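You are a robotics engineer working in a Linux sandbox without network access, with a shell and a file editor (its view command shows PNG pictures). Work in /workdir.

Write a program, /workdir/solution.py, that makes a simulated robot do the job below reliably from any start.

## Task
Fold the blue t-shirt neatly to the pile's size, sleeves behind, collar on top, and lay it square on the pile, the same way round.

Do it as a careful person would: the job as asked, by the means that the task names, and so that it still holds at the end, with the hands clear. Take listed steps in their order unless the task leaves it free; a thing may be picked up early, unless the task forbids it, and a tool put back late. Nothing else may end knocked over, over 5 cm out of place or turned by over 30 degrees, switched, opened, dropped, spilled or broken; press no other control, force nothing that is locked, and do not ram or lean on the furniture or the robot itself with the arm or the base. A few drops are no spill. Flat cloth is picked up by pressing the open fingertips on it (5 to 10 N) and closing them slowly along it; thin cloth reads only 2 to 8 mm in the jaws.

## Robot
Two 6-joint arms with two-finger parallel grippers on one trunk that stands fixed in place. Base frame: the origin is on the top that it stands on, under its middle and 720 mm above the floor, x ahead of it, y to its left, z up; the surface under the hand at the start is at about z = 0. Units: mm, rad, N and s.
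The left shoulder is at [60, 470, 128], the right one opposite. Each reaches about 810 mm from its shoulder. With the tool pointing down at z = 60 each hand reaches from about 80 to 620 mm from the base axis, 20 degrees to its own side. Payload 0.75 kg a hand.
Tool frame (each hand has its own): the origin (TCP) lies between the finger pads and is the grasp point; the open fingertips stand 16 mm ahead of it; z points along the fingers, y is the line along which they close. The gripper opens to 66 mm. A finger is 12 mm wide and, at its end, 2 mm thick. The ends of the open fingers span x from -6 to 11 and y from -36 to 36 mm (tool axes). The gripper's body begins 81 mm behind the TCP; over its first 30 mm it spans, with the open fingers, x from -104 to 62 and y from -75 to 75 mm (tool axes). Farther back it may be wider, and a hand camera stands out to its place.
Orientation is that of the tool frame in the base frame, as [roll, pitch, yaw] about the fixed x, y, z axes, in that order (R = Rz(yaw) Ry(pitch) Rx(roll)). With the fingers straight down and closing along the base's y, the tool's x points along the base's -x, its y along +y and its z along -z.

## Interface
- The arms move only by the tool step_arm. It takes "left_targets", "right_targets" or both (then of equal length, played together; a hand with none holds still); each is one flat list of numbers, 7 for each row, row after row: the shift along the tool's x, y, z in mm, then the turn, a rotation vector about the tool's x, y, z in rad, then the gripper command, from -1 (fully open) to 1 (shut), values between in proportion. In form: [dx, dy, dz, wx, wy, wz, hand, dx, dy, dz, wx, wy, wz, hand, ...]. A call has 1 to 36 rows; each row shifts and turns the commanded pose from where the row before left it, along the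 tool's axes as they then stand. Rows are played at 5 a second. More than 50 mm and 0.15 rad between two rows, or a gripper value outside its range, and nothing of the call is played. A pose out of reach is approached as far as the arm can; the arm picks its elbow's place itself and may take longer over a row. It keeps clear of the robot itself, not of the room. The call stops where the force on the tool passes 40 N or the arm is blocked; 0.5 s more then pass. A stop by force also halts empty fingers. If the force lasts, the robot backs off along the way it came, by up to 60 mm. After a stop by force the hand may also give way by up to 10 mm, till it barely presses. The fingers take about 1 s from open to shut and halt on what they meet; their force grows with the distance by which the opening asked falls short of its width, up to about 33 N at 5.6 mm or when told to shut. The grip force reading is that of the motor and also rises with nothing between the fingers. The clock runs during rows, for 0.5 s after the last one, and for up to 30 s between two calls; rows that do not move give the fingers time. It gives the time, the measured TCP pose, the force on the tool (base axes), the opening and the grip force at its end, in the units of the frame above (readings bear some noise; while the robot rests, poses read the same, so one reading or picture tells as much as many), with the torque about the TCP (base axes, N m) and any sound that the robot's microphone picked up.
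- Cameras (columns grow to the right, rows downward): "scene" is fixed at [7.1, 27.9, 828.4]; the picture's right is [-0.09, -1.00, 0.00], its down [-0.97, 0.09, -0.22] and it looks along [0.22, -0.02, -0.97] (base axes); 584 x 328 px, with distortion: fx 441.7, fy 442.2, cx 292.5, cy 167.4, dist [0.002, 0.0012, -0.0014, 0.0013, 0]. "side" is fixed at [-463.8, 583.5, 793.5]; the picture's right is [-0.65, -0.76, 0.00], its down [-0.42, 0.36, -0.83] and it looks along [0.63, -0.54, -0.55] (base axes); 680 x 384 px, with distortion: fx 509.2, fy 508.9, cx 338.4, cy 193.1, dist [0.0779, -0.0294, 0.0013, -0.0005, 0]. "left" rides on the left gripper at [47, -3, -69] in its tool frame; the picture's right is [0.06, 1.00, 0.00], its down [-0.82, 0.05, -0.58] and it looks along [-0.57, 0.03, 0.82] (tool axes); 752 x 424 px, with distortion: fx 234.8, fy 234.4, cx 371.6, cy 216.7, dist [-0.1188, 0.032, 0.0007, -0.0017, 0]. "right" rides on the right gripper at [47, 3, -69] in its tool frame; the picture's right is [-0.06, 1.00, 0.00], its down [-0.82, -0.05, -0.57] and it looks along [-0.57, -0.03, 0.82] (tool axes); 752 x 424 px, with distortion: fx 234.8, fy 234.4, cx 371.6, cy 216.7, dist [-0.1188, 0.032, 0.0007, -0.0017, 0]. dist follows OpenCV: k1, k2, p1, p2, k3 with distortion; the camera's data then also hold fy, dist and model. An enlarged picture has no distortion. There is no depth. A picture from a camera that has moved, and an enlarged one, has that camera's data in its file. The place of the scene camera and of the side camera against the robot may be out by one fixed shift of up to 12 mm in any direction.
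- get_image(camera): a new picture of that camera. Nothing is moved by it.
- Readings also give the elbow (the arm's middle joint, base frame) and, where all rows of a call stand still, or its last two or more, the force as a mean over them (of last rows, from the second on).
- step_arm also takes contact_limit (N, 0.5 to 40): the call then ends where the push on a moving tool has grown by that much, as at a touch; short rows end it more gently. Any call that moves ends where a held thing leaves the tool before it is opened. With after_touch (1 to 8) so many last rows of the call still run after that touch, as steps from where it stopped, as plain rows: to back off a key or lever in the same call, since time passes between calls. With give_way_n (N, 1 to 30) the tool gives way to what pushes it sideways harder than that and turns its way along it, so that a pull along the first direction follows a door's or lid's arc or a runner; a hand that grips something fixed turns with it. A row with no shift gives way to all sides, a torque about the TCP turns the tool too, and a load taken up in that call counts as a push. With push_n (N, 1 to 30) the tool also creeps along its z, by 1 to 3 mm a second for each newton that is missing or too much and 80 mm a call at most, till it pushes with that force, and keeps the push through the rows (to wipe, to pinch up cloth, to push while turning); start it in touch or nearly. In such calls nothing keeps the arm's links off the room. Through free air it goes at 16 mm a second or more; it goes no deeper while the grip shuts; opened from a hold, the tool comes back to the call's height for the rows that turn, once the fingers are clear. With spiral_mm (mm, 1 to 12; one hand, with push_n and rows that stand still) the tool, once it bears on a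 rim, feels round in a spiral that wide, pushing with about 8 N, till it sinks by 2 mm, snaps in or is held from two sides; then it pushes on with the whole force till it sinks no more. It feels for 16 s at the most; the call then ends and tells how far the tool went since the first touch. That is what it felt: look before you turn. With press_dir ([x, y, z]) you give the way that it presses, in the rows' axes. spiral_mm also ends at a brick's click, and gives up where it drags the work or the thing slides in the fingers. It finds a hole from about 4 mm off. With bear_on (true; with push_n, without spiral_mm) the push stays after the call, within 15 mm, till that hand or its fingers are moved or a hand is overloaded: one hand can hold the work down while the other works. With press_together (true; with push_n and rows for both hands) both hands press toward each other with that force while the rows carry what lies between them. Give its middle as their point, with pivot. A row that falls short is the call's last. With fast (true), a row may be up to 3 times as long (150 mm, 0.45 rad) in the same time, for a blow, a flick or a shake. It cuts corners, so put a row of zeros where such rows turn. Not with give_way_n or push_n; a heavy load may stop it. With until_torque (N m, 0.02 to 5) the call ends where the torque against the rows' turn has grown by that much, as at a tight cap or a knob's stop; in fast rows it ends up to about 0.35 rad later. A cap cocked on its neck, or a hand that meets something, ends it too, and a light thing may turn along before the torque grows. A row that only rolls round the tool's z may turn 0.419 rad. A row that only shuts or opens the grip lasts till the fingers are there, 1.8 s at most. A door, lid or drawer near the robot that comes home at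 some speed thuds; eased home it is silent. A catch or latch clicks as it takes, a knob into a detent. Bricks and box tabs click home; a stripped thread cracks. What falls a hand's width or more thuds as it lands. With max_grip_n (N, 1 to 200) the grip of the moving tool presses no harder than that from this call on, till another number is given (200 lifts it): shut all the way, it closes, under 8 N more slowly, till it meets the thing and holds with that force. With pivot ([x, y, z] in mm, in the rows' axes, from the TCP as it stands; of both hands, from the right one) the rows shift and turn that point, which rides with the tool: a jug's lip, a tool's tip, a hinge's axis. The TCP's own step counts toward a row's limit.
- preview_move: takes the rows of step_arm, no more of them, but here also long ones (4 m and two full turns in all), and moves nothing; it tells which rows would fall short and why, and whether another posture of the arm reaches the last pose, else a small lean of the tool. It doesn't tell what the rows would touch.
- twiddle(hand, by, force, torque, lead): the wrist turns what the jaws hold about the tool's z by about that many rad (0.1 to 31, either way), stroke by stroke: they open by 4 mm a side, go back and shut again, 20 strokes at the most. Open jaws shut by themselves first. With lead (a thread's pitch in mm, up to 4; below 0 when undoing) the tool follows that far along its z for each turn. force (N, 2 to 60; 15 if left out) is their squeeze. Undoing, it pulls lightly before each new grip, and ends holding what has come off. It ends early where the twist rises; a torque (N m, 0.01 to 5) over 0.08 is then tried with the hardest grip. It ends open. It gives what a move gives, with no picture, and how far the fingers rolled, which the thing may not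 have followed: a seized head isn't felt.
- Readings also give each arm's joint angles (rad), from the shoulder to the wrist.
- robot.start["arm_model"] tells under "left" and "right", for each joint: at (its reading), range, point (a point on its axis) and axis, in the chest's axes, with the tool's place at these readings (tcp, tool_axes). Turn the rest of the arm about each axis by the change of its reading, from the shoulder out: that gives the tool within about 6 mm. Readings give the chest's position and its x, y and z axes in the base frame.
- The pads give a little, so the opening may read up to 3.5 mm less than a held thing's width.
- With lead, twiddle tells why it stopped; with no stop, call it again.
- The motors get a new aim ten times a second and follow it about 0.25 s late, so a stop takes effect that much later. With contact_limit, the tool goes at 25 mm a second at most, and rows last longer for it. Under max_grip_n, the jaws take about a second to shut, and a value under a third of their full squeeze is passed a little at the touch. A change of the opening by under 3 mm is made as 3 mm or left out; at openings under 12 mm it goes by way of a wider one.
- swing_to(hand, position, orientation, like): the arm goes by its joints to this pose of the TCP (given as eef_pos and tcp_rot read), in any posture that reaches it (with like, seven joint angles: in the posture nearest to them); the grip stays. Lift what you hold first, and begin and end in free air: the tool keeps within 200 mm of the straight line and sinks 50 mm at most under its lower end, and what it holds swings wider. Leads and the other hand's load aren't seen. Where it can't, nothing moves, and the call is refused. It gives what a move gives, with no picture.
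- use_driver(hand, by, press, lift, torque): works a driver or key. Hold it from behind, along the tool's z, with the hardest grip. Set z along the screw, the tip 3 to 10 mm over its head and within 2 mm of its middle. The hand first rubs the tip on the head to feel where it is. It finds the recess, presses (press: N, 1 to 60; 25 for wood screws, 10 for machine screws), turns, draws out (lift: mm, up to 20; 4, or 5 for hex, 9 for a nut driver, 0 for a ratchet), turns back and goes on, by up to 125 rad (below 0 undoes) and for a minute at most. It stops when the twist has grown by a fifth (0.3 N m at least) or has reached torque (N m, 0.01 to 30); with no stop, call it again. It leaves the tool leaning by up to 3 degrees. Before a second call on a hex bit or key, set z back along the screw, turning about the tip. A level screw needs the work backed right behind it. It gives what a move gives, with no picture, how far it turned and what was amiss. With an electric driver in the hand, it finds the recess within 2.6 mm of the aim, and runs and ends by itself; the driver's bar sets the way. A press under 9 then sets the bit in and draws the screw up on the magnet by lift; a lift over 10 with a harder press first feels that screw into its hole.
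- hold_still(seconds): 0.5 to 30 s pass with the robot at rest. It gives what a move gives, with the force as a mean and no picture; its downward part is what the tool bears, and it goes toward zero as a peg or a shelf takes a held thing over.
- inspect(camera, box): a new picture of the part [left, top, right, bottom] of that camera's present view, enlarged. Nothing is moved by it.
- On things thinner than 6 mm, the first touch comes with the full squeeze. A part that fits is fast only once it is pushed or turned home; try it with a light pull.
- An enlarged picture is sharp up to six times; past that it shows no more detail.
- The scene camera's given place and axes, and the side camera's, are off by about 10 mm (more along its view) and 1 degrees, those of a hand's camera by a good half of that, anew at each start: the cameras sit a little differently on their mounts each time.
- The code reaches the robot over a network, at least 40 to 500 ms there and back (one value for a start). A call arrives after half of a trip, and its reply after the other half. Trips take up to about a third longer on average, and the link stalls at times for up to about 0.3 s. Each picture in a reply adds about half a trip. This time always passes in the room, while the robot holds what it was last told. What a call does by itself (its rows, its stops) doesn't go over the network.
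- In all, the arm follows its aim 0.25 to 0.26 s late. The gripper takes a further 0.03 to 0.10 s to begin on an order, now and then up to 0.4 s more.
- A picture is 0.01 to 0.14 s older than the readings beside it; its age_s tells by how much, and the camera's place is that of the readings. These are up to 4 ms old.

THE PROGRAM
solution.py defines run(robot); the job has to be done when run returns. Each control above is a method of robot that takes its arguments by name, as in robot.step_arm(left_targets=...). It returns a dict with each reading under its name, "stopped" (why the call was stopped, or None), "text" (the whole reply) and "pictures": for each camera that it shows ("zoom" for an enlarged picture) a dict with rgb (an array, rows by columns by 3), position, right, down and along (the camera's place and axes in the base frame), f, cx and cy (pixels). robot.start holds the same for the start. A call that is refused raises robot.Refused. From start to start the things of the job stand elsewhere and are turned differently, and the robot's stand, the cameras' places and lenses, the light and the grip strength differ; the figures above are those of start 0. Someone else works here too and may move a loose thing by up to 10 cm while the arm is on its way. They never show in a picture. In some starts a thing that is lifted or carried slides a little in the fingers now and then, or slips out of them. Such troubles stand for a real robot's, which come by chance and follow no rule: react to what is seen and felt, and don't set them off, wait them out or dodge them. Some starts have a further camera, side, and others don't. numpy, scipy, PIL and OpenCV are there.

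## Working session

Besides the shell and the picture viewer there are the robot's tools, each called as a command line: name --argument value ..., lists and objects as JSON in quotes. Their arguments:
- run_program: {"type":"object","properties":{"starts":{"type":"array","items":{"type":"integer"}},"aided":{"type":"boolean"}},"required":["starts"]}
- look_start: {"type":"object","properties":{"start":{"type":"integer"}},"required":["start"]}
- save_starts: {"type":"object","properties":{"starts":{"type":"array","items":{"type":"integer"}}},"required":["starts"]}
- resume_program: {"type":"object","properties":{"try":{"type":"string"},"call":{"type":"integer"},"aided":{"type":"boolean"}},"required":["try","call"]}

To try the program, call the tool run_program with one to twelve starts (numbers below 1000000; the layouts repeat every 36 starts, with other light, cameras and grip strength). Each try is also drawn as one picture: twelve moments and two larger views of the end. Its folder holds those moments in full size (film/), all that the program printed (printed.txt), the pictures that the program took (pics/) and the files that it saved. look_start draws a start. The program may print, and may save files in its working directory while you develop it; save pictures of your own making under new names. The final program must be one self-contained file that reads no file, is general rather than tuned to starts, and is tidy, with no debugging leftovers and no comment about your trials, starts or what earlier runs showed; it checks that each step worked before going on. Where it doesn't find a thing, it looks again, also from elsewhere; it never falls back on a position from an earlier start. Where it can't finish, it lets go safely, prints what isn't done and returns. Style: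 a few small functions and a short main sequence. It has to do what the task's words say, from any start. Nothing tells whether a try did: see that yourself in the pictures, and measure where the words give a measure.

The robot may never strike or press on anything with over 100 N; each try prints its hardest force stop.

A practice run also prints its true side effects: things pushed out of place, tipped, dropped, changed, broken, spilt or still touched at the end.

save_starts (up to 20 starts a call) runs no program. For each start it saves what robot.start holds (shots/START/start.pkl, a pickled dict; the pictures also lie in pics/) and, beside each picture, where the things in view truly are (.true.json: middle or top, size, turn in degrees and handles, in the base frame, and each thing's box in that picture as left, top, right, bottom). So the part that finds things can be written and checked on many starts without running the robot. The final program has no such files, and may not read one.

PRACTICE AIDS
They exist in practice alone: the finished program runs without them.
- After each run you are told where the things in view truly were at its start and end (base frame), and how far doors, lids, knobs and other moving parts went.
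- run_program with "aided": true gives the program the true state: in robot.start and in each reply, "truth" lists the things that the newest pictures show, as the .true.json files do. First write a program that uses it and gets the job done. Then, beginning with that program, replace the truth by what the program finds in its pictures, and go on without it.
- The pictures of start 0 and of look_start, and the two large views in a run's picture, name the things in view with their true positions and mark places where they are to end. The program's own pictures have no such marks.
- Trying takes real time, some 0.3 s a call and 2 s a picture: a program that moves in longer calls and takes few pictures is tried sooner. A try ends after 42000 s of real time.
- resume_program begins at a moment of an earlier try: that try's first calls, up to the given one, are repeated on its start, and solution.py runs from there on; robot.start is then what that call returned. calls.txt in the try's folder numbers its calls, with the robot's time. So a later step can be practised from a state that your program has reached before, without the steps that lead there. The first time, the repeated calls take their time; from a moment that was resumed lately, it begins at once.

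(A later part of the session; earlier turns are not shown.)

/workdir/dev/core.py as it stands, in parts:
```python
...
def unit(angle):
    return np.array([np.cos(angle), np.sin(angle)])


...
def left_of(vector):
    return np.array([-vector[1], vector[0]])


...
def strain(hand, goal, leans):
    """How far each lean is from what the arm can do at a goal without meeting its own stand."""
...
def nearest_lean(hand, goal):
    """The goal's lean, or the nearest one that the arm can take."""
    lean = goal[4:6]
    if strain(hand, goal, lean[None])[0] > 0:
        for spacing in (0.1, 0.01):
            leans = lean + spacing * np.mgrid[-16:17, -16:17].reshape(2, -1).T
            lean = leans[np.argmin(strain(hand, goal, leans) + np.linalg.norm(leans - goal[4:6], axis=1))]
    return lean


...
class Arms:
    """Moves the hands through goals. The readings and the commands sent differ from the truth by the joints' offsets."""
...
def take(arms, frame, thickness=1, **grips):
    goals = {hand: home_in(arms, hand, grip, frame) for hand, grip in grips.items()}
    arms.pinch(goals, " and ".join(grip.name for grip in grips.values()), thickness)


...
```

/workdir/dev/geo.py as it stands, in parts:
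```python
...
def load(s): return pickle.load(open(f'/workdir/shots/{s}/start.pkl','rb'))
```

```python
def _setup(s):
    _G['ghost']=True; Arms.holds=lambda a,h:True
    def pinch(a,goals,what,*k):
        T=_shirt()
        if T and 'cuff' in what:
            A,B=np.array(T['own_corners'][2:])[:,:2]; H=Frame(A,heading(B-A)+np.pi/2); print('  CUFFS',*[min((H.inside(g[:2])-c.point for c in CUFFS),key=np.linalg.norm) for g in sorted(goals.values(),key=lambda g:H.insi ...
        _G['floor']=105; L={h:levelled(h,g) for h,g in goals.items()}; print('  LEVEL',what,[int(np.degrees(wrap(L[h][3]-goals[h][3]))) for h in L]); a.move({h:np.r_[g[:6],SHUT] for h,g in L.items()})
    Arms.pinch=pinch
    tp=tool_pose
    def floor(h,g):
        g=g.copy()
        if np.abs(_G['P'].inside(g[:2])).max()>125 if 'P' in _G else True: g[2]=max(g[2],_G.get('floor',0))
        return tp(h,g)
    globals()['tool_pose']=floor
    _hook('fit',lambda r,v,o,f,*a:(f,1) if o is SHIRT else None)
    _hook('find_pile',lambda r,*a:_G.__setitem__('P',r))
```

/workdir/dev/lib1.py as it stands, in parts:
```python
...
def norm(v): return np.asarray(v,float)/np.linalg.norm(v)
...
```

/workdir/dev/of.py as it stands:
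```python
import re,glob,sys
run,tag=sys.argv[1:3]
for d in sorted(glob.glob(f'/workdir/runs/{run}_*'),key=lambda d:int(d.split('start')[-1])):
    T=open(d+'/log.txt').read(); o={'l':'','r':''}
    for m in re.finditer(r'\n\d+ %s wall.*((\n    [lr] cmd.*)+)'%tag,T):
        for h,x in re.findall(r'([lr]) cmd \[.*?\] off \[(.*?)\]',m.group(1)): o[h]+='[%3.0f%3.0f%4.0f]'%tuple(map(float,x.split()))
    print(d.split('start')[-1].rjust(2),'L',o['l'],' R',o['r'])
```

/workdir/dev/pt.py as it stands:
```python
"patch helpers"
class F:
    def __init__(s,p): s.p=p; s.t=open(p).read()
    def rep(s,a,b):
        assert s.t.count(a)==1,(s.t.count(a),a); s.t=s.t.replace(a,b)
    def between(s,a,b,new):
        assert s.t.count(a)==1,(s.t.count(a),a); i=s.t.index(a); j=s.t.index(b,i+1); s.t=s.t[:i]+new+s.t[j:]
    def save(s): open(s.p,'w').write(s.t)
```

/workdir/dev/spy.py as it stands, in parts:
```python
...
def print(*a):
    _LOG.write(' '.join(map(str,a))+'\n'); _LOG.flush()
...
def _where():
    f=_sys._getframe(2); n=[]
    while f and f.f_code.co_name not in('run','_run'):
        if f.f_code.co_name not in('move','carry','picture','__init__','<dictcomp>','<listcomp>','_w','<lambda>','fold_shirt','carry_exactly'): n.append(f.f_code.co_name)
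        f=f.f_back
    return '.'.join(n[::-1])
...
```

```bash
cd /workdir/dev; ls ../shots | tr '\n' ' '; cat > leans.py <<'E'
_cmd=Arms.command
def _c2(s,h,g):
    if 'lay_on_pile' in _where():
        l=nearest_lean(h,g); f=unit(g[3]); _G.setdefault('L',{}).setdefault(h,[]).append((*g[:3],l@f,l@left_of(f),strain(h,g,l[None])[0]))
    return _cmd(s,h,g)
Arms.command=_c2
def _finish(s):
    _pickle.dump(_G['L'],open('leans.pkl','wb'))
E
cat core.py spy.py ghost.py leans.py > ../solution.py
cat > q5.py <<'E'
import pickle,sys,numpy as np
L=pickle.load(open('/tmp/leans.pkl','rb')); o=sys.argv[1].rjust(2)
for h,a in L.items():
    a=np.array(a); k=np.argmin(a[:,2]); b=a[k+12:]; j=np.abs(np.diff(b[:,3:5],axis=0)).max()
    o+=' | %s pinch %.2f %5.2f  in %.2f..%.2f side %5.2f..%5.2f jump %.2f strain %.0f'%(h[0],*a[k,3:5],b[:,3].min(),b[:,3].max(),b[:,4].min(),b[:,4].max(),j,a[:,5].max())
print(o)
E
for k in 23 33 5 10 11 30 12 24 3 16 19 21 0 9; do python3 fake.py $k 2>/dev/null; grep -E "CRASH|Not done" -A8 /tmp/log.txt; python3 q5.py $k; grep WARN /tmp/log.txt | tr ' ' '\n' | grep -E "lay_on|spread|fold_s" | tr '\n' ' '; echo; done
```

```text
0 1 10 108 11 12 13 14 15 16 17 18 19 2 20 21 22 23 24 25 26 27 28 29 3 30 31 32 33 34 35 36 37 4 5 6 7 72 8 9 23 | l pinch 0.74 -0.00  in 0.49..1.06 side -0.32.. 0.39 jump 0.20 strain 0 | r pinch 0.42 -0.00  in 0.45..0.62 side -0.00.. 0.01 jump 0.02 strain 0
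spread/basel:-43 lay_on_pile/baser:-38 lay_on_pile/polel:-51 lay_on_pile.let_go/polel:-43 
33 | l pinch 0.42 -0.00  in 0.35..0.62 side -0.07.. 0.05 jump 0.08 strain 0 | r pinch 0.74  0.00  in 0.61..1.79 side -0.24.. 0.68 jump 1.02 strain 0
spread/polel:-22 lay_on_pile/poler:-39 lay_on_pile/basel:-36 lay_on_pile.let_go/poler:-30 
 5 | l pinch 0.47  0.00  in 0.13..0.62 side -0.18.. 0.01 jump 0.15 strain 0 | r pinch 0.74  0.00  in 0.74..0.94 side -0.03.. 0.54 jump 0.23 strain 0
lay_on_pile/basel:-44 lay_on_pile/poler:-17 
10 | l pinch 0.42  0.00  in 0.16..0.62 side -0.18.. 0.00 jump 0.14 strain 0 | r pinch 0.74  0.00  in 0.77..0.95 side -0.21.. 0.00 jump 0.08 strain 0
lay_on_pile/basel:-44 
11 | l pinch 0.42  0.00  in 0.47..0.62 side -0.03.. 0.02 jump 0.04 strain 0 | r pinch 0.74  0.00  in 0.79..1.05 side -0.16.. 0.00 jump 0.08 strain 0
lay_on_pile/basel:-39 lay_on_pile.let_go/basel:-38 
30 | l pinch 0.42  0.00  in 0.36..0.62 side -0.27.. 0.01 jump 0.16 strain 0 | r pinch 0.74  0.00  in 0.77..1.27 side -0.05.. 0.26 jump 0.16 strain 0
lay_on_pile/basel:-48 
12 | l pinch 0.74 -0.00  in 0.83..1.24 side  0.00.. 0.40 jump 0.10 strain 0 | r pinch 0.42  0.00  in 0.45..0.62 side -0.00.. 0.00 jump 0.02 strain 0
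spread/basel:-43 lay_on_pile/baser:-17 lay_on_pile/polel:-27 lay_on_pile.let_go/polel:-27 
24 | l pinch 0.74 -0.00  in 0.85..1.04 side -0.00.. 0.35 jump 0.05 strain 0 | r pinch 0.42 -0.00  in 0.45..0.62 side -0.03.. 0.02 jump 0.04 strain 0
spread/basel:-43 lay_on_pile/baser:-40 lay_on_pile/polel:-28 lay_on_pile.let_go/polel:-25 lay_on_pile.let_go/baser:-40 
 3 | l pinch 0.74 -0.00  in 0.80..1.42 side -0.00.. 0.59 jump 0.12 strain 0 | r pinch 0.42 -0.00  in 0.35..0.62 side -0.05.. 0.06 jump 0.07 strain 0
spread/basel:-43 lay_on_pile/baser:-33 lay_on_pile.let_go/baser:-33 
16 | l pinch 0.74 -0.00  in 0.80..1.35 side -0.00.. 0.86 jump 0.17 strain 0 | r pinch 0.42  0.00  in 0.46..0.62 side -0.00.. 0.00 jump 0.02 strain 0
spread/basel:-43 lay_on_pile/baser:-15 lay_on_pile.let_go/baser:-15 
19 | l pinch 0.74 -0.00  in 0.81..1.25 side -0.00.. 1.20 jump 0.30 strain 0 | r pinch 0.42  0.00  in 0.45..0.62 side -0.00.. 0.00 jump 0.02 strain 0
spread/basel:-43 lay_on_pile/baser:-26 
21 | l pinch 0.74 -0.00  in 0.80..1.23 side  0.00.. 1.24 jump 0.24 strain 0 | r pinch 0.42  0.00  in 0.45..0.62 side -0.00.. 0.00 jump 0.02 strain 0
spread/basel:-43 
 0 | l pinch 0.74 -0.00  in 0.79..1.05 side -0.00.. 0.30 jump 0.05 strain 0 | r pinch 0.42  0.00  in 0.45..0.62 side -0.00.. 0.00 jump 0.02 strain 0
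spread/basel:-43 
 9 | l pinch 0.46 -0.00  in 0.47..0.62 side -0.08.. 0.00 jump 0.08 strain 0 | r pinch 0.74  0.00  in 0.75..0.94 side -0.04.. 0.00 jump 0.04 strain 0
lay_on_pile/poler:-40 
```

```bash
cd /workdir/dev; for k in 33 23; do python3 fake.py $k 2>/dev/null; python3 - <<'E'
import pickle,numpy as np
np.set_printoptions(suppress=True,precision=2,linewidth=200)
L=pickle.load(open('/tmp/leans.pkl','rb')); a=np.array(L['left']); b=np.array(L['right']); n=min(len(a),len(b))
for x,y in list(zip(a[-n:],b[-n:]))[-38::1]: print('%4d %4d %4d %5.2f %5.2f'%tuple(x[:5]),'|','%4d %4d %4d %5.2f %5.2f'%tuple(y[:5]))
E
echo; done
```

```text
  64  199  289  0.52 -0.00 |  101   85  289  0.83 -0.00
  54  215  289  0.53 -0.01 |   82   99  289  0.84 -0.01
  44  232  289  0.54 -0.01 |   62  112  289  0.85 -0.01
  35  248  289  0.55 -0.00 |   43  126  289  0.87 -0.00
  25  264  289  0.57  0.00 |   23  139  289  0.89  0.00
  15  278  289  0.57 -0.00 |    4  156  289  0.88 -0.00
   6  291  289  0.57 -0.00 |  -15  172  289  0.84  0.05
  -3  305  289  0.52  0.00 |  -34  188  289  0.82  0.24
 -13  319  289  0.47  0.00 |  -54  204  289  0.81  0.45
 -22  332  289  0.42  0.00 |  -74  220  289  0.77  0.68
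 -32  346  289  0.38  0.05 |  -93  236  289  1.79  0.07
 -31  346  280  0.37  0.03 |  -92  235  280  1.69  0.06
 -30  345  272  0.37  0.02 |  -91  235  272  1.63  0.05
 -29  344  264  0.36  0.01 |  -90  234  264  1.58  0.04
 -24  342  259  0.36  0.02 |  -85  232  259  1.56 -0.00
 -20  339  255  0.35  0.02 |  -81  229  255  1.55 -0.04
 -16  337  251  0.35 -0.01 |  -77  227  251  1.52 -0.08
   1  327  240  0.37 -0.02 |  -59  217  240  1.51 -0.24
  19  317  229  0.42 -0.05 |  -41  207  229  0.64  0.50
  37  307  219  0.50 -0.07 |  -23  197  219  0.63  0.38
  51  299  203  0.55 -0.04 |   -9  189  203  0.61  0.29
  66  291  188  0.62  0.00 |    5  181  188  0.68  0.29
  80  283  173  0.62  0.00 |   19  173  173  0.72  0.25
  95  275  158  0.62  0.00 |   33  165  158  0.73  0.21
 109  267  143  0.62  0.00 |   48  157  143  0.73  0.15
 123  259  128  0.62  0.00 |   62  149  128  0.77  0.14
 140  250  112  0.62  0.00 |   79  140  112  0.86  0.14
 156  241   97  0.62  0.00 |   95  131   97  0.89  0.09
 172  232   82  0.62  0.00 |  111  122   82  0.93  0.03
 178  229   77  0.62  0.00 |  117  119   77  0.94 -0.00
 183  226   73  0.62  0.00 |  122  116   73  0.94 -0.00
 189  223   69  0.62  0.00 |  128  113   69  0.94 -0.00
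 189  223   69  0.62  0.00 |  128  113   69  0.94 -0.00
 189  223   69  0.62  0.00 |  128  113   69  0.94 -0.00
 189  223   69  0.62  0.00 |  128  113   69  0.94 -0.00
 196  219   91  0.62  0.00 |  134  109   91  0.94 -0.00
 202  216  114  0.62  0.00 |  141  106  114  0.94 -0.00
 202  216  130  0.62  0.00 |  141  106  130  0.94 -0.00

 369  -32  289  0.86  0.39 |  273 -105  289  0.45  0.00
 357  -47  289  0.88  0.35 |  266 -127  289  0.47  0.00
 344  -63  289  0.89  0.31 |  258 -148  289  0.48  0.00
 332  -78  289  0.95  0.25 |  251 -170  289  0.50  0.00
 320  -94  289  0.95  0.22 |  244 -191  289  0.52 -0.00
 307 -110  289  0.95  0.19 |  238 -212  289  0.53  0.00
 294 -126  289  0.98  0.16 |  231 -232  289  0.55  0.00
 281 -142  289  1.01  0.12 |  224 -253  289  0.57  0.00
 267 -159  289  1.02  0.10 |  218 -273  289  0.58  0.00
 254 -176  289  1.03  0.10 |  212 -293  289  0.60  0.00
 241 -192  289  1.06  0.09 |  206 -314  289  0.62  0.00
 239 -192  280  1.05  0.06 |  205 -313  280  0.62  0.00
 238 -192  272  1.02  0.06 |  203 -313  272  0.62 -0.00
 237 -191  264  1.00  0.04 |  202 -313  264  0.62 -0.00
 232 -190  259  0.99  0.01 |  197 -311  259  0.62 -0.00
 227 -189  255  0.96  0.01 |  193 -310  255  0.62  0.00
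 222 -187  251  0.94 -0.00 |  188 -308  251  0.62  0.00
 203 -182  240  0.94 -0.00 |  168 -303  240  0.62  0.00
 183 -176  229  0.94 -0.00 |  149 -297  229  0.62  0.00
 164 -170  219  0.94 -0.00 |  129 -292  219  0.61 -0.00
 148 -166  203  0.94 -0.00 |  113 -287  203  0.61  0.01
 132 -161  188  0.94 -0.00 |   97 -282  188  0.61 -0.00
 116 -157  173  0.94 -0.00 |   82 -278  173  0.62  0.00
 100 -152  158  0.94  0.00 |   66 -273  158  0.62 -0.00
  85 -148  143  0.94  0.00 |   50 -269  143  0.62 -0.00
  69 -143  128  0.94  0.00 |   34 -264  128  0.62 -0.00
  51 -138  112  0.94  0.00 |   16 -259  112  0.62 -0.00
  33 -133   97  0.93 -0.01 |   -1 -254   97  0.62  0.00
  15 -128   82  0.73 -0.18 |  -19 -249   82  0.62  0.00
   9 -126   77  0.67 -0.23 |  -25 -247   77  0.62  0.00
   3 -124   73  0.59 -0.24 |  -31 -245   73  0.62  0.00
  -2 -122   69  0.54 -0.29 |  -37 -244   69  0.62  0.00
  -2 -122   69  0.54 -0.29 |  -37 -244   69  0.62  0.00
  -2 -122   69  0.54 -0.29 |  -37 -244   69  0.62  0.00
  -2 -122   69  0.54 -0.29 |  -37 -244   69  0.62  0.00
 -10 -120   91  0.53 -0.32 |  -44 -242   91  0.62  0.00
 -17 -118  114  0.49 -0.32 |  -52 -239  114  0.62  0.00
 -17 -118  130  0.52 -0.31 |  -52 -239  130  0.62  0.00
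```

```bash
cd /workdir/dev; cat > /tmp/p.py <<'E'
from pt import F
f=F('core.py')
f.rep('''"""The goal's lean, or the nearest one that the arm can take."""''','''"""The goal's lean, or the nearest one that the arm can take; the fingers go level only if they must."""''')
f.rep("""            lean = leans[np.argmin(strain(hand, goal, leans) + np.linalg.norm(leans - goal[4:6], axis=1))]
""","""            change, flat = np.linalg.norm(leans - goal[4:6], axis=1), np.linalg.norm(leans, axis=1) - 1.3
            lean = leans[np.argmin(strain(hand, goal, leans) + change + 4 * np.maximum(flat, 0))]
""")
f.save()
E
PYTHONPATH=. python3 /tmp/p.py; cat core.py spy.py ghost.py leans.py > ../solution.py
for k in $(seq 0 35); do python3 fake.py $k 2>/dev/null; grep -E "CRASH|Not done" -A8 /tmp/log.txt; python3 q5.py $k | sed 's/pinch//g;s/strain/s/g;s/side//g;s/jump/j/g'; done
```

```text
 0 | l  0.74 -0.00  in 0.79..1.05  -0.00.. 0.30 j 0.05 s 0 | r  0.42  0.00  in 0.45..0.62  -0.00.. 0.00 j 0.02 s 0
 1 | l  0.74 -0.00  in 0.80..0.94  -0.00.. 0.26 j 0.07 s 0 | r  0.42 -0.00  in 0.44..0.62  -0.00.. 0.01 j 0.02 s 0
 2 | l  0.74 -0.00  in 0.80..1.08  -0.00.. 0.31 j 0.07 s 0 | r  0.42  0.00  in 0.41..0.62  -0.00.. 0.14 j 0.06 s 0
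 3 | l  0.74 -0.00  in 0.80..1.30  -0.00.. 0.73 j 0.25 s 0 | r  0.42 -0.00  in 0.35..0.62  -0.05.. 0.06 j 0.07 s 0
 4 | l  0.42 -0.00  in 0.47..0.62  -0.00.. 0.01 j 0.02 s 0 | r  0.74  0.00  in 0.75..0.94  -0.06.. 0.00 j 0.05 s 0
 5 | l  0.47  0.00  in 0.13..0.62  -0.18.. 0.01 j 0.15 s 0 | r  0.74  0.00  in 0.74..0.94  -0.03.. 0.54 j 0.23 s 0
 6 | l  0.74 -0.00  in 0.81..0.98  -0.00.. 0.29 j 0.08 s 0 | r  0.42  0.00  in 0.36..0.62  -0.00.. 0.11 j 0.07 s 0
 7 | l  0.74 -0.00  in 0.79..1.09  -0.05.. 0.34 j 0.08 s 0 | r  0.42  0.00  in 0.44..0.62  -0.00.. 0.00 j 0.02 s 0
 8 | l  0.74 -0.00  in 0.80..0.98  -0.05.. 0.26 j 0.07 s 0 | r  0.42  0.00  in 0.44..0.62  -0.00.. 0.00 j 0.02 s 0
 9 | l  0.46 -0.00  in 0.47..0.62  -0.08.. 0.00 j 0.08 s 0 | r  0.74  0.00  in 0.75..0.94  -0.04.. 0.00 j 0.04 s 0
10 | l  0.42  0.00  in 0.16..0.62  -0.18.. 0.00 j 0.14 s 0 | r  0.74  0.00  in 0.77..0.95  -0.21.. 0.00 j 0.08 s 0
11 | l  0.42  0.00  in 0.47..0.62  -0.03.. 0.02 j 0.04 s 0 | r  0.74  0.00  in 0.79..1.05  -0.16.. 0.00 j 0.08 s 0
12 | l  0.74 -0.00  in 0.83..1.24   0.00.. 0.40 j 0.10 s 0 | r  0.42  0.00  in 0.45..0.62  -0.00.. 0.00 j 0.02 s 0
13 | l  0.74 -0.00  in 0.78..0.94  -0.15.. 0.18 j 0.10 s 0 | r  0.42  0.00  in 0.45..0.62  -0.00.. 0.01 j 0.02 s 0
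14 | l  0.74 -0.00  in 0.81..0.94  -0.15.. 0.29 j 0.08 s 0 | r  0.42  0.00  in 0.44..0.62  -0.00.. 0.07 j 0.05 s 0
15 | l  0.74 -0.00  in 0.84..1.18  -0.00.. 0.34 j 0.07 s 0 | r  0.42  0.00  in 0.40..0.62  -0.00.. 0.04 j 0.07 s 0
16 | l  0.74 -0.00  in 0.80..1.22  -0.00.. 1.00 j 0.27 s 0 | r  0.42  0.00  in 0.46..0.62  -0.00.. 0.00 j 0.02 s 0
17 | l  0.74 -0.00  in 0.79..0.97  -0.14.. 0.25 j 0.08 s 0 | r  0.42  0.00  in 0.44..0.62  -0.00.. 0.01 j 0.02 s 0
18 | l  0.46  0.00  in 0.48..0.64  -0.24.. 0.00 j 0.10 s 0 | r  0.74  0.00  in 0.70..1.09  -0.29.. 0.00 j 0.09 s 0
19 | l  0.74 -0.00  in 0.81..1.21  -0.00.. 1.24 j 0.29 s 0 | r  0.42  0.00  in 0.45..0.62  -0.00.. 0.00 j 0.02 s 0
20 | l  0.42  0.00  in 0.38..0.62  -0.05.. 0.05 j 0.14 s 0 | r  0.74  0.00  in 0.80..1.21  -0.43.. 0.00 j 0.08 s 0
21 | l  0.74 -0.00  in 0.80..1.18   0.00.. 1.27 j 0.25 s 0 | r  0.42  0.00  in 0.45..0.62  -0.00.. 0.00 j 0.02 s 0
22 | l  0.74 -0.00  in 0.82..0.94  -0.02.. 0.29 j 0.06 s 0 | r  0.42  0.00  in 0.45..0.62  -0.00.. 0.08 j 0.05 s 0
23 | l  0.74 -0.00  in 0.49..1.06  -0.32.. 0.39 j 0.20 s 0 | r  0.42 -0.00  in 0.45..0.62  -0.00.. 0.01 j 0.02 s 0
24 | l  0.74 -0.00  in 0.85..1.04  -0.00.. 0.35 j 0.05 s 0 | r  0.42 -0.00  in 0.45..0.62  -0.03.. 0.02 j 0.04 s 0
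25 | l  0.74 -0.00  in 0.75..0.94  -0.30.. 0.29 j 0.10 s 0 | r  0.42  0.00  in 0.44..0.62  -0.00.. 0.17 j 0.08 s 0
26 | l  0.44  0.00  in 0.47..0.62  -0.01.. 0.00 j 0.02 s 0 | r  0.74  0.00  in 0.77..0.94  -0.01.. 0.00 j 0.02 s 0
27 | l  0.42  0.00  in 0.47..0.62  -0.00.. 0.00 j 0.02 s 0 | r  0.74  0.00  in 0.78..1.10  -0.18.. 0.00 j 0.07 s 0
28 | l  0.42  0.00  in 0.47..0.62  -0.04.. 0.01 j 0.04 s 0 | r  0.74  0.00  in 0.76..1.28  -0.14.. 0.21 j 0.14 s 0
29 | l  0.42 -0.00  in 0.47..0.62  -0.02.. 0.02 j 0.04 s 0 | r  0.74  0.00  in 0.79..1.13  -0.70.. 0.00 j 0.15 s 0
30 | l  0.42  0.00  in 0.36..0.62  -0.27.. 0.01 j 0.16 s 0 | r  0.74  0.00  in 0.77..1.27  -0.05.. 0.26 j 0.16 s 0
31 | l  0.42  0.00  in 0.47..0.62  -0.00.. 0.01 j 0.02 s 0 | r  0.74  0.00  in 0.76..0.94  -0.02.. 0.00 j 0.03 s 0
32 | l  0.46  0.00  in 0.47..0.64  -0.20.. 0.00 j 0.11 s 0 | r  0.74  0.00  in 0.73..0.94  -0.10.. 0.08 j 0.09 s 0
33 | l  0.42 -0.00  in 0.35..0.62  -0.07.. 0.05 j 0.08 s 0 | r  0.74  0.00  in 0.61..0.94  -0.06.. 0.93 j 0.25 s 0
34 | l  0.74 -0.00  in 0.77..0.94  -0.00.. 0.20 j 0.06 s 0 | r  0.42  0.00  in 0.44..0.62  -0.00.. 0.00 j 0.02 s 0
35 | l  0.74 -0.00  in 0.80..0.94  -0.00.. 0.23 j 0.07 s 0 | r  0.42 -0.00  in 0.44..0.62  -0.00.. 0.00 j 0.02 s 0
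```

```bash
cd /workdir/dev; cat core.py spy.py ghost.py > ../solution.py
```

```text
(no output)
```

run_program --starts '[23,33,5,10,11,30,12,24,3,28,18,25]' --aided true

```text
start 23: the program ran to its end; ended at 164 s after 101 calls; force stops 0; side effects: none; picture: runs/024_start23/film.png
truly, at the start (base frame, mm): blue t-shirt middle [205.0, 48.0, 25.0], its own corners (two of the hem, then the upper outer ends) [[167.0, 62.0, 2.0], [208.0, 14.0, 39.0], [229.0, -58.0, 18.0], [152.0, 152.0, 1.0]], the middle of its top edge [326.0, -3.0, 5.0], 22% lying open; folded t-shirt middle [72.0, -210.0, 31.0], turned -106.0 degrees; folded t-shirt middle [81.0, -210.0, 10.0], turned -109.0 degrees
truly, at the end (base frame, mm): blue t-shirt middle [205.0, 48.0, 25.0], its own corners (two of the hem, then the upper outer ends) [[167.0, 62.0, 2.0], [208.0, 14.0, 38.0], [229.0, -58.0, 18.0], [152.0, 152.0, 1.0]], the middle of its top edge [326.0, -3.0, 5.0], 22% lying open; folded t-shirt middle [72.0, -210.0, 31.0], turned -106.0 degrees; folded t-shirt middle [81.0, -210.0, 10.0], turned -109.0 degrees

start 33: the program ran to its end; ended at 171 s after 101 calls; force stops 0; side effects: none; picture: runs/024_start33/film.png
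truly, at the start (base frame, mm): blue t-shirt middle [159.0, -124.0, 25.0], its own corners (two of the hem, then the upper outer ends) [[199.0, -128.0, 2.0], [148.0, -90.0, 38.0], [113.0, -26.0, 16.0], [234.0, -213.0, 1.0]], the middle of its top edge [30.0, -100.0, 5.0], 22% lying open
truly, at the end (base frame, mm): blue t-shirt middle [159.0, -124.0, 25.0], its own corners (two of the hem, then the upper outer ends) [[199.0, -128.0, 2.0], [148.0, -90.0, 38.0], [113.0, -26.0, 16.0], [234.0, -213.0, 1.0]], the middle of its top edge [30.0, -100.0, 5.0], 22% lying open; folded t-shirt middle [81.0, 218.0, 31.0], turned 62.0 degrees; folded t-shirt middle [72.0, 215.0, 10.0], turned 59.0 degrees

start 5: the program ran to its end; ended at 167 s after 101 calls; force stops 0; side effects: none; picture: runs/024_start5/film.png
truly, at the start (base frame, mm): blue t-shirt middle [161.0, -160.0, 25.0], its own corners (two of the hem, then the upper outer ends) [[201.0, -168.0, 2.0], [153.0, -126.0, 39.0], [122.0, -58.0, 18.0], [229.0, -255.0, 1.0]], the middle of its top edge [34.0, -127.0, 5.0], 23% lying open; folded t-shirt middle [140.0, 219.0, 31.0], turned 62.0 degrees
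truly, at the end (base frame, mm): blue t-shirt middle [161.0, -160.0, 25.0], its own corners (two of the hem, then the upper outer ends) [[201.0, -168.0, 2.0], [153.0, -126.0, 39.0], [122.0, -58.0, 18.0], [229.0, -255.0, 1.0]], the middle of its top edge [34.0, -127.0, 5.0], 23% lying open; folded t-shirt middle [140.0, 219.0, 31.0], turned 62.0 degrees; folded t-shirt middle [132.0, 216.0, 10.0], turned 59.0 degrees

start 10: the program ran to its end; ended at 171 s after 101 calls; force stops 0; side effects: none; picture: runs/024_start10/film.png
truly, at the start (base frame, mm): blue t-shirt middle [193.0, -71.0, 25.0], its own corners (two of the hem, then the upper outer ends) [[223.0, -99.0, 2.0], [204.0, -38.0, 39.0], [212.0, 36.0, 18.0], [203.0, -188.0, 1.0]], the middle of its top edge [102.0, 23.0, 5.0], 23% lying open; folded t-shirt middle [231.0, 267.0, 31.0], turned 85.0 degrees; folded t-shirt middle [221.0, 268.0, 10.0], turned 82.0 degrees
truly, at the end (base frame, mm): blue t-shirt middle [193.0, -71.0, 25.0], its own corners (two of the hem, then the upper outer ends) [[223.0, -99.0, 2.0], [204.0, -38.0, 39.0], [212.0, 36.0, 18.0], [203.0, -188.0, 1.0]], the middle of its top edge [102.0, 23.0, 5.0], 23% lying open; folded t-shirt middle [231.0, 267.0, 31.0], turned 85.0 degrees; folded t-shirt middle [221.0, 268.0, 10.0], turned 82.0 degrees

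start 11: the program ran to its end; ended at 180 s after 101 calls; force stops 0; side effects: none; picture: runs/024_start11/film.png
truly, at the start (base frame, mm): blue t-shirt middle [199.0, -123.0, 25.0], its own corners (two of the hem, then the upper outer ends) [[228.0, -151.0, 2.0], [210.0, -90.0, 39.0], [221.0, -16.0, 18.0], [205.0, -240.0, 1.0]], the middle of its top edge [110.0, -26.0, 5.0], 23% lying open; folded t-shirt middle [127.0, 233.0, 31.0], turned 117.0 degrees; folded t-shirt middle [121.0, 228.0, 10.0], turned 115.0 degrees
truly, at the end (base frame, mm): blue t-shirt middle [199.0, -123.0, 25.0], its own corners (two of the hem, then the upper outer ends) [[228.0, -151.0, 2.0], [210.0, -90.0, 39.0], [221.0, -16.0, 18.0], [205.0, -240.0, 1.0]], the middle of its top edge [110.0, -26.0, 5.0], 23% lying open; folded t-shirt middle [127.0, 233.0, 31.0], turned 117.0 degrees; folded t-shirt middle [121.0, 228.0, 10.0], turned 115.0 degrees

start 30: the program ran to its end; ended at 187 s after 101 calls; force stops 0; side effects: none; picture: runs/024_start30/film.png
truly, at the start (base frame, mm): blue t-shirt middle [230.0, -38.0, 25.0], its own corners (two of the hem, then the upper outer ends) [[263.0, -61.0, 2.0], [236.0, -4.0, 39.0], [237.0, 72.0, 18.0], [253.0, -152.0, 1.0]], the middle of its top edge [129.0, 45.0, 5.0], 23% lying open; folded t-shirt middle [220.0, 252.0, 31.0], turned 63.0 degrees; folded t-shirt middle [211.0, 248.0, 10.0], turned 61.0 degrees
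truly, at the end (base frame, mm): blue t-shirt middle [230.0, -38.0, 25.0], its own corners (two of the hem, then the upper outer ends) [[263.0, -61.0, 2.0], [237.0, -3.0, 39.0], [237.0, 72.0, 18.0], [253.0, -152.0, 1.0]], the middle of its top edge [129.0, 45.0, 5.0], 23% lying open; folded t-shirt middle [220.0, 252.0, 31.0], turned 63.0 degrees; folded t-shirt middle [211.0, 248.0, 10.0], turned 61.0 degrees

start 12: the program ran to its end; ended at 161 s after 101 calls; force stops 0; side effects: none; picture: runs/024_start12/film.png
truly, at the start (base frame, mm): blue t-shirt middle [253.0, 76.0, 25.0], its own corners (two of the hem, then the upper outer ends) [[213.0, 73.0, 2.0], [270.0, 45.0, 39.0], [318.0, -13.0, 18.0], [164.0, 151.0, 1.0]], the middle of its top edge [385.0, 76.0, 5.0], 23% lying open; folded t-shirt middle [144.0, -208.0, 31.0], turned -112.0 degrees; folded t-shirt middle [153.0, -204.0, 10.0], turned -115.0 degrees
truly, at the end (base frame, mm): blue t-shirt middle [253.0, 76.0, 25.0], its own corners (two of the hem, then the upper outer ends) [[213.0, 73.0, 2.0], [270.0, 45.0, 39.0], [318.0, -13.0, 18.0], [164.0, 151.0, 1.0]], the middle of its top edge [385.0, 76.0, 5.0], 23% lying open; folded t-shirt middle [144.0, -208.0, 31.0], turned -112.0 degrees; folded t-shirt middle [153.0, -204.0, 10.0], turned -115.0 degrees

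start 24: the program ran to its end; ended at 183 s after 101 calls; force stops 0; side effects: none; picture: runs/024_start24/film.png
truly, at the start (base frame, mm): blue t-shirt middle [260.0, 79.0, 25.0], its own corners (two of the hem, then the upper outer ends) [[220.0, 85.0, 2.0], [270.0, 45.0, 39.0], [303.0, -22.0, 18.0], [189.0, 171.0, 1.0]], the middle of its top edge [388.0, 50.0, 5.0], 23% lying open; folded t-shirt middle [144.0, -235.0, 31.0], turned -92.0 degrees; folded t-shirt middle [154.0, -234.0, 10.0], turned -94.0 degrees
truly, at the end (base frame, mm): blue t-shirt middle [260.0, 79.0, 25.0], its own corners (two of the hem, then the upper outer ends) [[220.0, 85.0, 2.0], [270.0, 45.0, 39.0], [303.0, -22.0, 18.0], [189.0, 171.0, 1.0]], the middle of its top edge [388.0, 50.0, 5.0], 23% lying open; folded t-shirt middle [144.0, -235.0, 31.0], turned -92.0 degrees; folded t-shirt middle [154.0, -234.0, 10.0], turned -94.0 degrees

start 3: the program ran to its end; ended at 169 s after 101 calls; force stops 0; side effects: none; picture: runs/024_start3/film.png
truly, at the start (base frame, mm): blue t-shirt middle [216.0, 14.0, 25.0], its own corners (two of the hem, then the upper outer ends) [[185.0, 40.0, 2.0], [207.0, -20.0, 39.0], [200.0, -94.0, 18.0], [203.0, 130.0, 1.0]], the middle of its top edge [310.0, -77.0, 5.0], 22% lying open; folded t-shirt middle [188.0, -274.0, 31.0], turned -100.0 degrees; folded t-shirt middle [198.0, -277.0, 10.0], turned -103.0 degrees
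truly, at the end (base frame, mm): blue t-shirt middle [216.0, 14.0, 25.0], its own corners (two of the hem, then the upper outer ends) [[185.0, 40.0, 2.0], [207.0, -20.0, 39.0], [200.0, -94.0, 18.0], [203.0, 130.0, 1.0]], the middle of its top edge [310.0, -77.0, 5.0], 22% lying open; folded t-shirt middle [188.0, -274.0, 31.0], turned -100.0 degrees; folded t-shirt middle [198.0, -277.0, 10.0], turned -103.0 degrees

start 28: the program ran to its end; ended at 163 s after 101 calls; force stops 0; side effects: none; picture: runs/024_start28/film.png
truly, at the start (base frame, mm): blue t-shirt middle [178.0, -77.0, 25.0], its own corners (two of the hem, then the upper outer ends) [[213.0, -97.0, 2.0], [180.0, -42.0, 39.0], [172.0, 32.0, 18.0], [212.0, -189.0, 1.0]], the middle of its top edge [68.0, -6.0, 5.0], 22% lying open; folded t-shirt middle [273.0, 261.0, 31.0], turned 65.0 degrees; folded t-shirt middle [264.0, 257.0, 10.0], turned 63.0 degrees
truly, at the end (base frame, mm): blue t-shirt middle [178.0, -77.0, 25.0], its own corners (two of the hem, then the upper outer ends) [[213.0, -97.0, 2.0], [180.0, -42.0, 39.0], [172.0, 32.0, 18.0], [212.0, -189.0, 1.0]], the middle of its top edge [68.0, -6.0, 5.0], 22% lying open; folded t-shirt middle [273.0, 261.0, 31.0], turned 65.0 degrees; folded t-shirt middle [264.0, 257.0, 10.0], turned 63.0 degrees

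start 18: the program ran to its end; ended at 155 s after 101 calls; force stops 0; side effects: none; picture: runs/024_start18/film.png
truly, at the start (base frame, mm): blue t-shirt middle [160.0, -99.0, 25.0], its own corners (two of the hem, then the upper outer ends) [[193.0, -123.0, 2.0], [167.0, -65.0, 39.0], [168.0, 10.0, 18.0], [181.0, -214.0, 1.0]], the middle of its top edge [60.0, -15.0, 5.0], 23% lying open; folded t-shirt middle [213.0, 203.0, 31.0], turned 118.0 degrees; folded t-shirt middle [207.0, 199.0, 10.0], turned 115.0 degrees
truly, at the end (base frame, mm): blue t-shirt middle [160.0, -99.0, 25.0], its own corners (two of the hem, then the upper outer ends) [[193.0, -123.0, 2.0], [167.0, -65.0, 39.0], [168.0, 10.0, 18.0], [181.0, -214.0, 1.0]], the middle of its top edge [60.0, -15.0, 5.0], 23% lying open; folded t-shirt middle [213.0, 203.0, 31.0], turned 118.0 degrees; folded t-shirt middle [207.0, 199.0, 10.0], turned 115.0 degrees

start 25: the program ran to its end; ended at 154 s after 101 calls; force stops 0; side effects: none; picture: runs/024_start25/film.png
truly, at the start (base frame, mm): blue t-shirt middle [175.0, 124.0, 25.0], its own corners (two of the hem, then the upper outer ends) [[142.0, 148.0, 2.0], [167.0, 90.0, 39.0], [165.0, 15.0, 18.0], [155.0, 239.0, 1.0]], the middle of its top edge [274.0, 39.0, 5.0], 23% lying open; folded t-shirt middle [175.0, -244.0, 31.0], turned -56.0 degrees; folded t-shirt middle [180.0, -239.0, 10.0], turned -58.0 degrees
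truly, at the end (base frame, mm): blue t-shirt middle [175.0, 124.0, 25.0], its own corners (two of the hem, then the upper outer ends) [[142.0, 148.0, 2.0], [167.0, 90.0, 39.0], [165.0, 15.0, 18.0], [155.0, 239.0, 1.0]], the middle of its top edge [274.0, 39.0, 5.0], 23% lying open; folded t-shirt middle [175.0, -244.0, 31.0], turned -56.0 degrees; folded t-shirt middle [180.0, -239.0, 10.0], turned -58.0 degrees
```

```bash
cd /workdir/dev; grep -E "Not done|CRASH|TEXT" ../runs/024_*/log.txt | cut -c1-220 | head; python3 of.py 024 lay_on_pile | cut -c1-240; python3 of.py 024 fold_sides | cut -c1-200;  grep -h "PILE near" ../runs/024_*/log.txt
```

```text
../runs/024_start25/log.txt:Not done: an arm fell short of its goal
 3 L [ -1 -2   4][ -2  0   2][ -2  0   4][ -2 -3 -12][ -2 -3  -9][ -2  0  -1][ -1  2  -2][  0  3  -2]  R [ -1  2   4][ -4 -2   2][ -0 -2  -1][ -0 -2   1][ -0  0   2][  0  2   3][  0  3   2][  2  3   3]
 5 L [ -2 -3  -1][ -2  3  15][ -2  2   5][ -1  2   1][ -1  3  -1][ -7  5   2][ -6  3   0][ -5  2  -1]  R [  3  6   1][ -1 -1  14][ -5  3 -17][ -2  4   2][ -1  3   1][  1  3   1][  1  2   8][ -1  2  11]
10 L [  0 -3   8][ -1  4   4][ -0  2   2][  0  2   2][ -0  3   1][ -6  2  -1][ -6  0   2][ -6 -0  -1]  R [  2  1   4][ -6 -4  11][ -8  2 -16][ -4  1  -1][ -2 -1  -1][ -0 -5  25][ -2 -2   1][ -2 -1   2]
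11 L [ -1 -4   1][ -5  0   9][ -4  1   2][ -5  0   1][ -4 -2   3][ -4 -1   0][ -4 -1   4][ -4 -2   2]  R [ -1  5   4][ -2 -5   8][ -3 -2   8][ -2 -4   1][  1 -4   1][  2 -4   3][  2 -2   2][ -1 -2   2]
12 L [ -6 -6   3][ -3  1   3][ -1  2   6][  2  1   1][ -0  0 -14][ -2  1  -0][  0  2  -2][  2  2   0]  R [ -3 -0   7][  2 -2   4][ -1 -3   1][ -1 -2   1][ -2 -1   2][  0  0   3][ -2  3   2][  3 -2  -0]
18 L [ -1 -2  -3][ -2  2  13][ -2  3  -0][ -1  2   1][ -1  2   2][  0  2   1][ -1 -1   4][ -1 -2   3]  R [  3  1   4][ -2  3  -6][ -3 -1  11][ -3 -3   1][ -1 -2   1][ -3 -1   2][ -2 -2   1][ -3 -0   2]
23 L [  2 -2   5][ -2  0   8][  1  0   3][  2 -2 -15][  1 -2  -0][  0 -1  -1][  1  2  11][  2  2   2]  R [ -0  5   4][  1 -4  11][ -0 -5   1][ -1 -3   2][  0 -3   1][  3 -0   1][  7 -2  -1][  7 -1  -0]
24 L [  1 -4   6][ -5  0   6][ -2  1  12][  1 -2 -16][ -1 -2   1][ -2  1  10][ -1  2  16][  2  2   6]  R [ -0  2   2][ -1 -3   7][  2 -4   2][  1 -3   1][  0 -2   0][  1 -0   3][  2  0   0][  3  1   3]
25 L [  2 -4   7][ -3  3   7][  0  3   8][  0  2   7][ -3  4   1][ -1  3   1][ -0  2   1][  0  1   3]  R [ -0  2   6][ -2 -2   1][  1  1  -1][  1  2  -0][  0  2   2][  0  2   0][  1  3   2][  6  6   5]
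28 L [ -0 -2   1][ -3  3   7][ -2  3   1][ -2  2   2][ -4  3   0][ -4  2   0][ -4  2   2][ -4  1   1]  R [ -1  1   4][ -4 -2  -1][ -5 -0  11][ -5 -0   9][ -2  1  -2][ -1 -0  -3][ -1  0  22][ -3  2   7]
30 L [ -3 -3  -2][  2  0  14][ -1  2   2][ -0  1   2][ -1  3   2][ -4  2   2][ -4  2  -0][ -5  1  -0]  R [  1  2   6][  1 -3   4][  1 -1   6][  3 -1  10][  4  3 -15][  4 -1   2][  5 -2  20][  4 -1   7]
33 L [  1 -1   2][  1  4   6][  0  2   3][ -1  2   1][ -0  3   4][ -2  0   4][ -5  2   0][ -6  2   0]  R [ -3  4   3][ -4 -3  -6][ -3 -3   3][ -1  1 -14][  0  0   1][  1 -1   4][  3 -0   6][  1 -0  10]
 3 L [  1  3   2][  2 -0  -0][  1  0   4][  1  1   1][  4  0   1]  R [  1  2  -1][ -4 -0   6][ -4  2   4][ -1  2  -7][  0  1   0]
 5 L [ -1  4   8][  4  5   8][  2  2  -5][  2 -2   7][  2 -2  -2]  R [ -3 -4   3][ -2 -2   2][ -1 -2  -1][ -4 -1   1][ -4  1   0]
10 L [ -5  9   5][ -2  3  -4][ -3  2   1][ -4  3   5][ -4 -0   1]  R [ -3 -2   3][  2  0  -1][  1 -0   2][ -2 -2  -0][ -3  1   2]
11 L [ -4  4   8][ -2 -4  -9][ -1 -3   1][ -3 -0   3][ -4 -2   2]  R [ -1  2   7][  1  3  -3][  1  1   3][ -1  1  -1][ -2  3   2]
12 L [ -1  8   1][  1  4   2][  1  2   1][  1  3   3][  2  2   0]  R [  0  1  -0][ -3 -3   4][ -3 -2   1][ -5  2  -6][ -3  1   1]
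18 L [ -2  3   4][ -1  1   5][ -1 -1  -5][ -0  1   6][ -2  1   1]  R [ -1 -0   3][  1 -1  -0][  2 -1   2][ -2  1  -1][ -1  3   0]
23 L [  1  6   2][  0  1  -1][  0  3   4][  3  5   2][  4  4   1]  R [  2  3   2][ -2  1   2][ -4  3   4][  0  2   0][  0  2  -1]
24 L [  0  3   4][  0 -1  -1][ -2  0   3][  0  1   3][  4  1   1]  R [ -0  3   2][ -6 -2   5][ -2 -1   3][ -4  1   0][ -2  1  -2]
25 L [ -2  5   0][ -1  0   0][ -2  2   5][ -1  2   0][  2  2   0]  R [  2  5   2][ -4  1   4][ -2  2   4][  0  3  -2][  1  2  -0]
28 L [ -5  5   7][  2  1  -4][  1  1   2][ -1  0   3][ -2 -1   2]  R [ -2  3   5][  2  2   0][  2  1  -1][ -1  2   2][ -1  5   1]
30 L [ -5 11   8][ -1  3  -7][ -2  2  -3][ -2  1  10][ -2 -2   2]  R [ -0  1   4][  4  2  -0][  3  2  -0][  2  2   2][  1  3   1]
33 L [ -4  6   2][  0  2  -6][ -1  1   3][ -2  3   4][ -3 -0   0]  R [ -4  2   7][  2  2  -2][  2  2  -0][ -0  2   2][ -1  3   3]
  PILE near [2.6 5.2] turn 0.4
  PILE near [1.6 2.1] turn 0.6
  PILE near [ 5.4 -0.4] turn -1.1
  PILE near [1.7 2.6] turn 4.2
  PILE near [1.2 6.4] turn 0.8
  PILE near [2. 0.] turn 1.0
  PILE near [-0.3  1.8] turn 0.5
  PILE near [ 5.  -0.2] turn 1.5
  PILE near [-0.6  0.8] turn -0.4
  PILE near [5.7 9.1] turn 2.8
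  PILE near [-5.7  8.6] turn -0.3
  PILE near [-2.   4.7] turn -0.1
```

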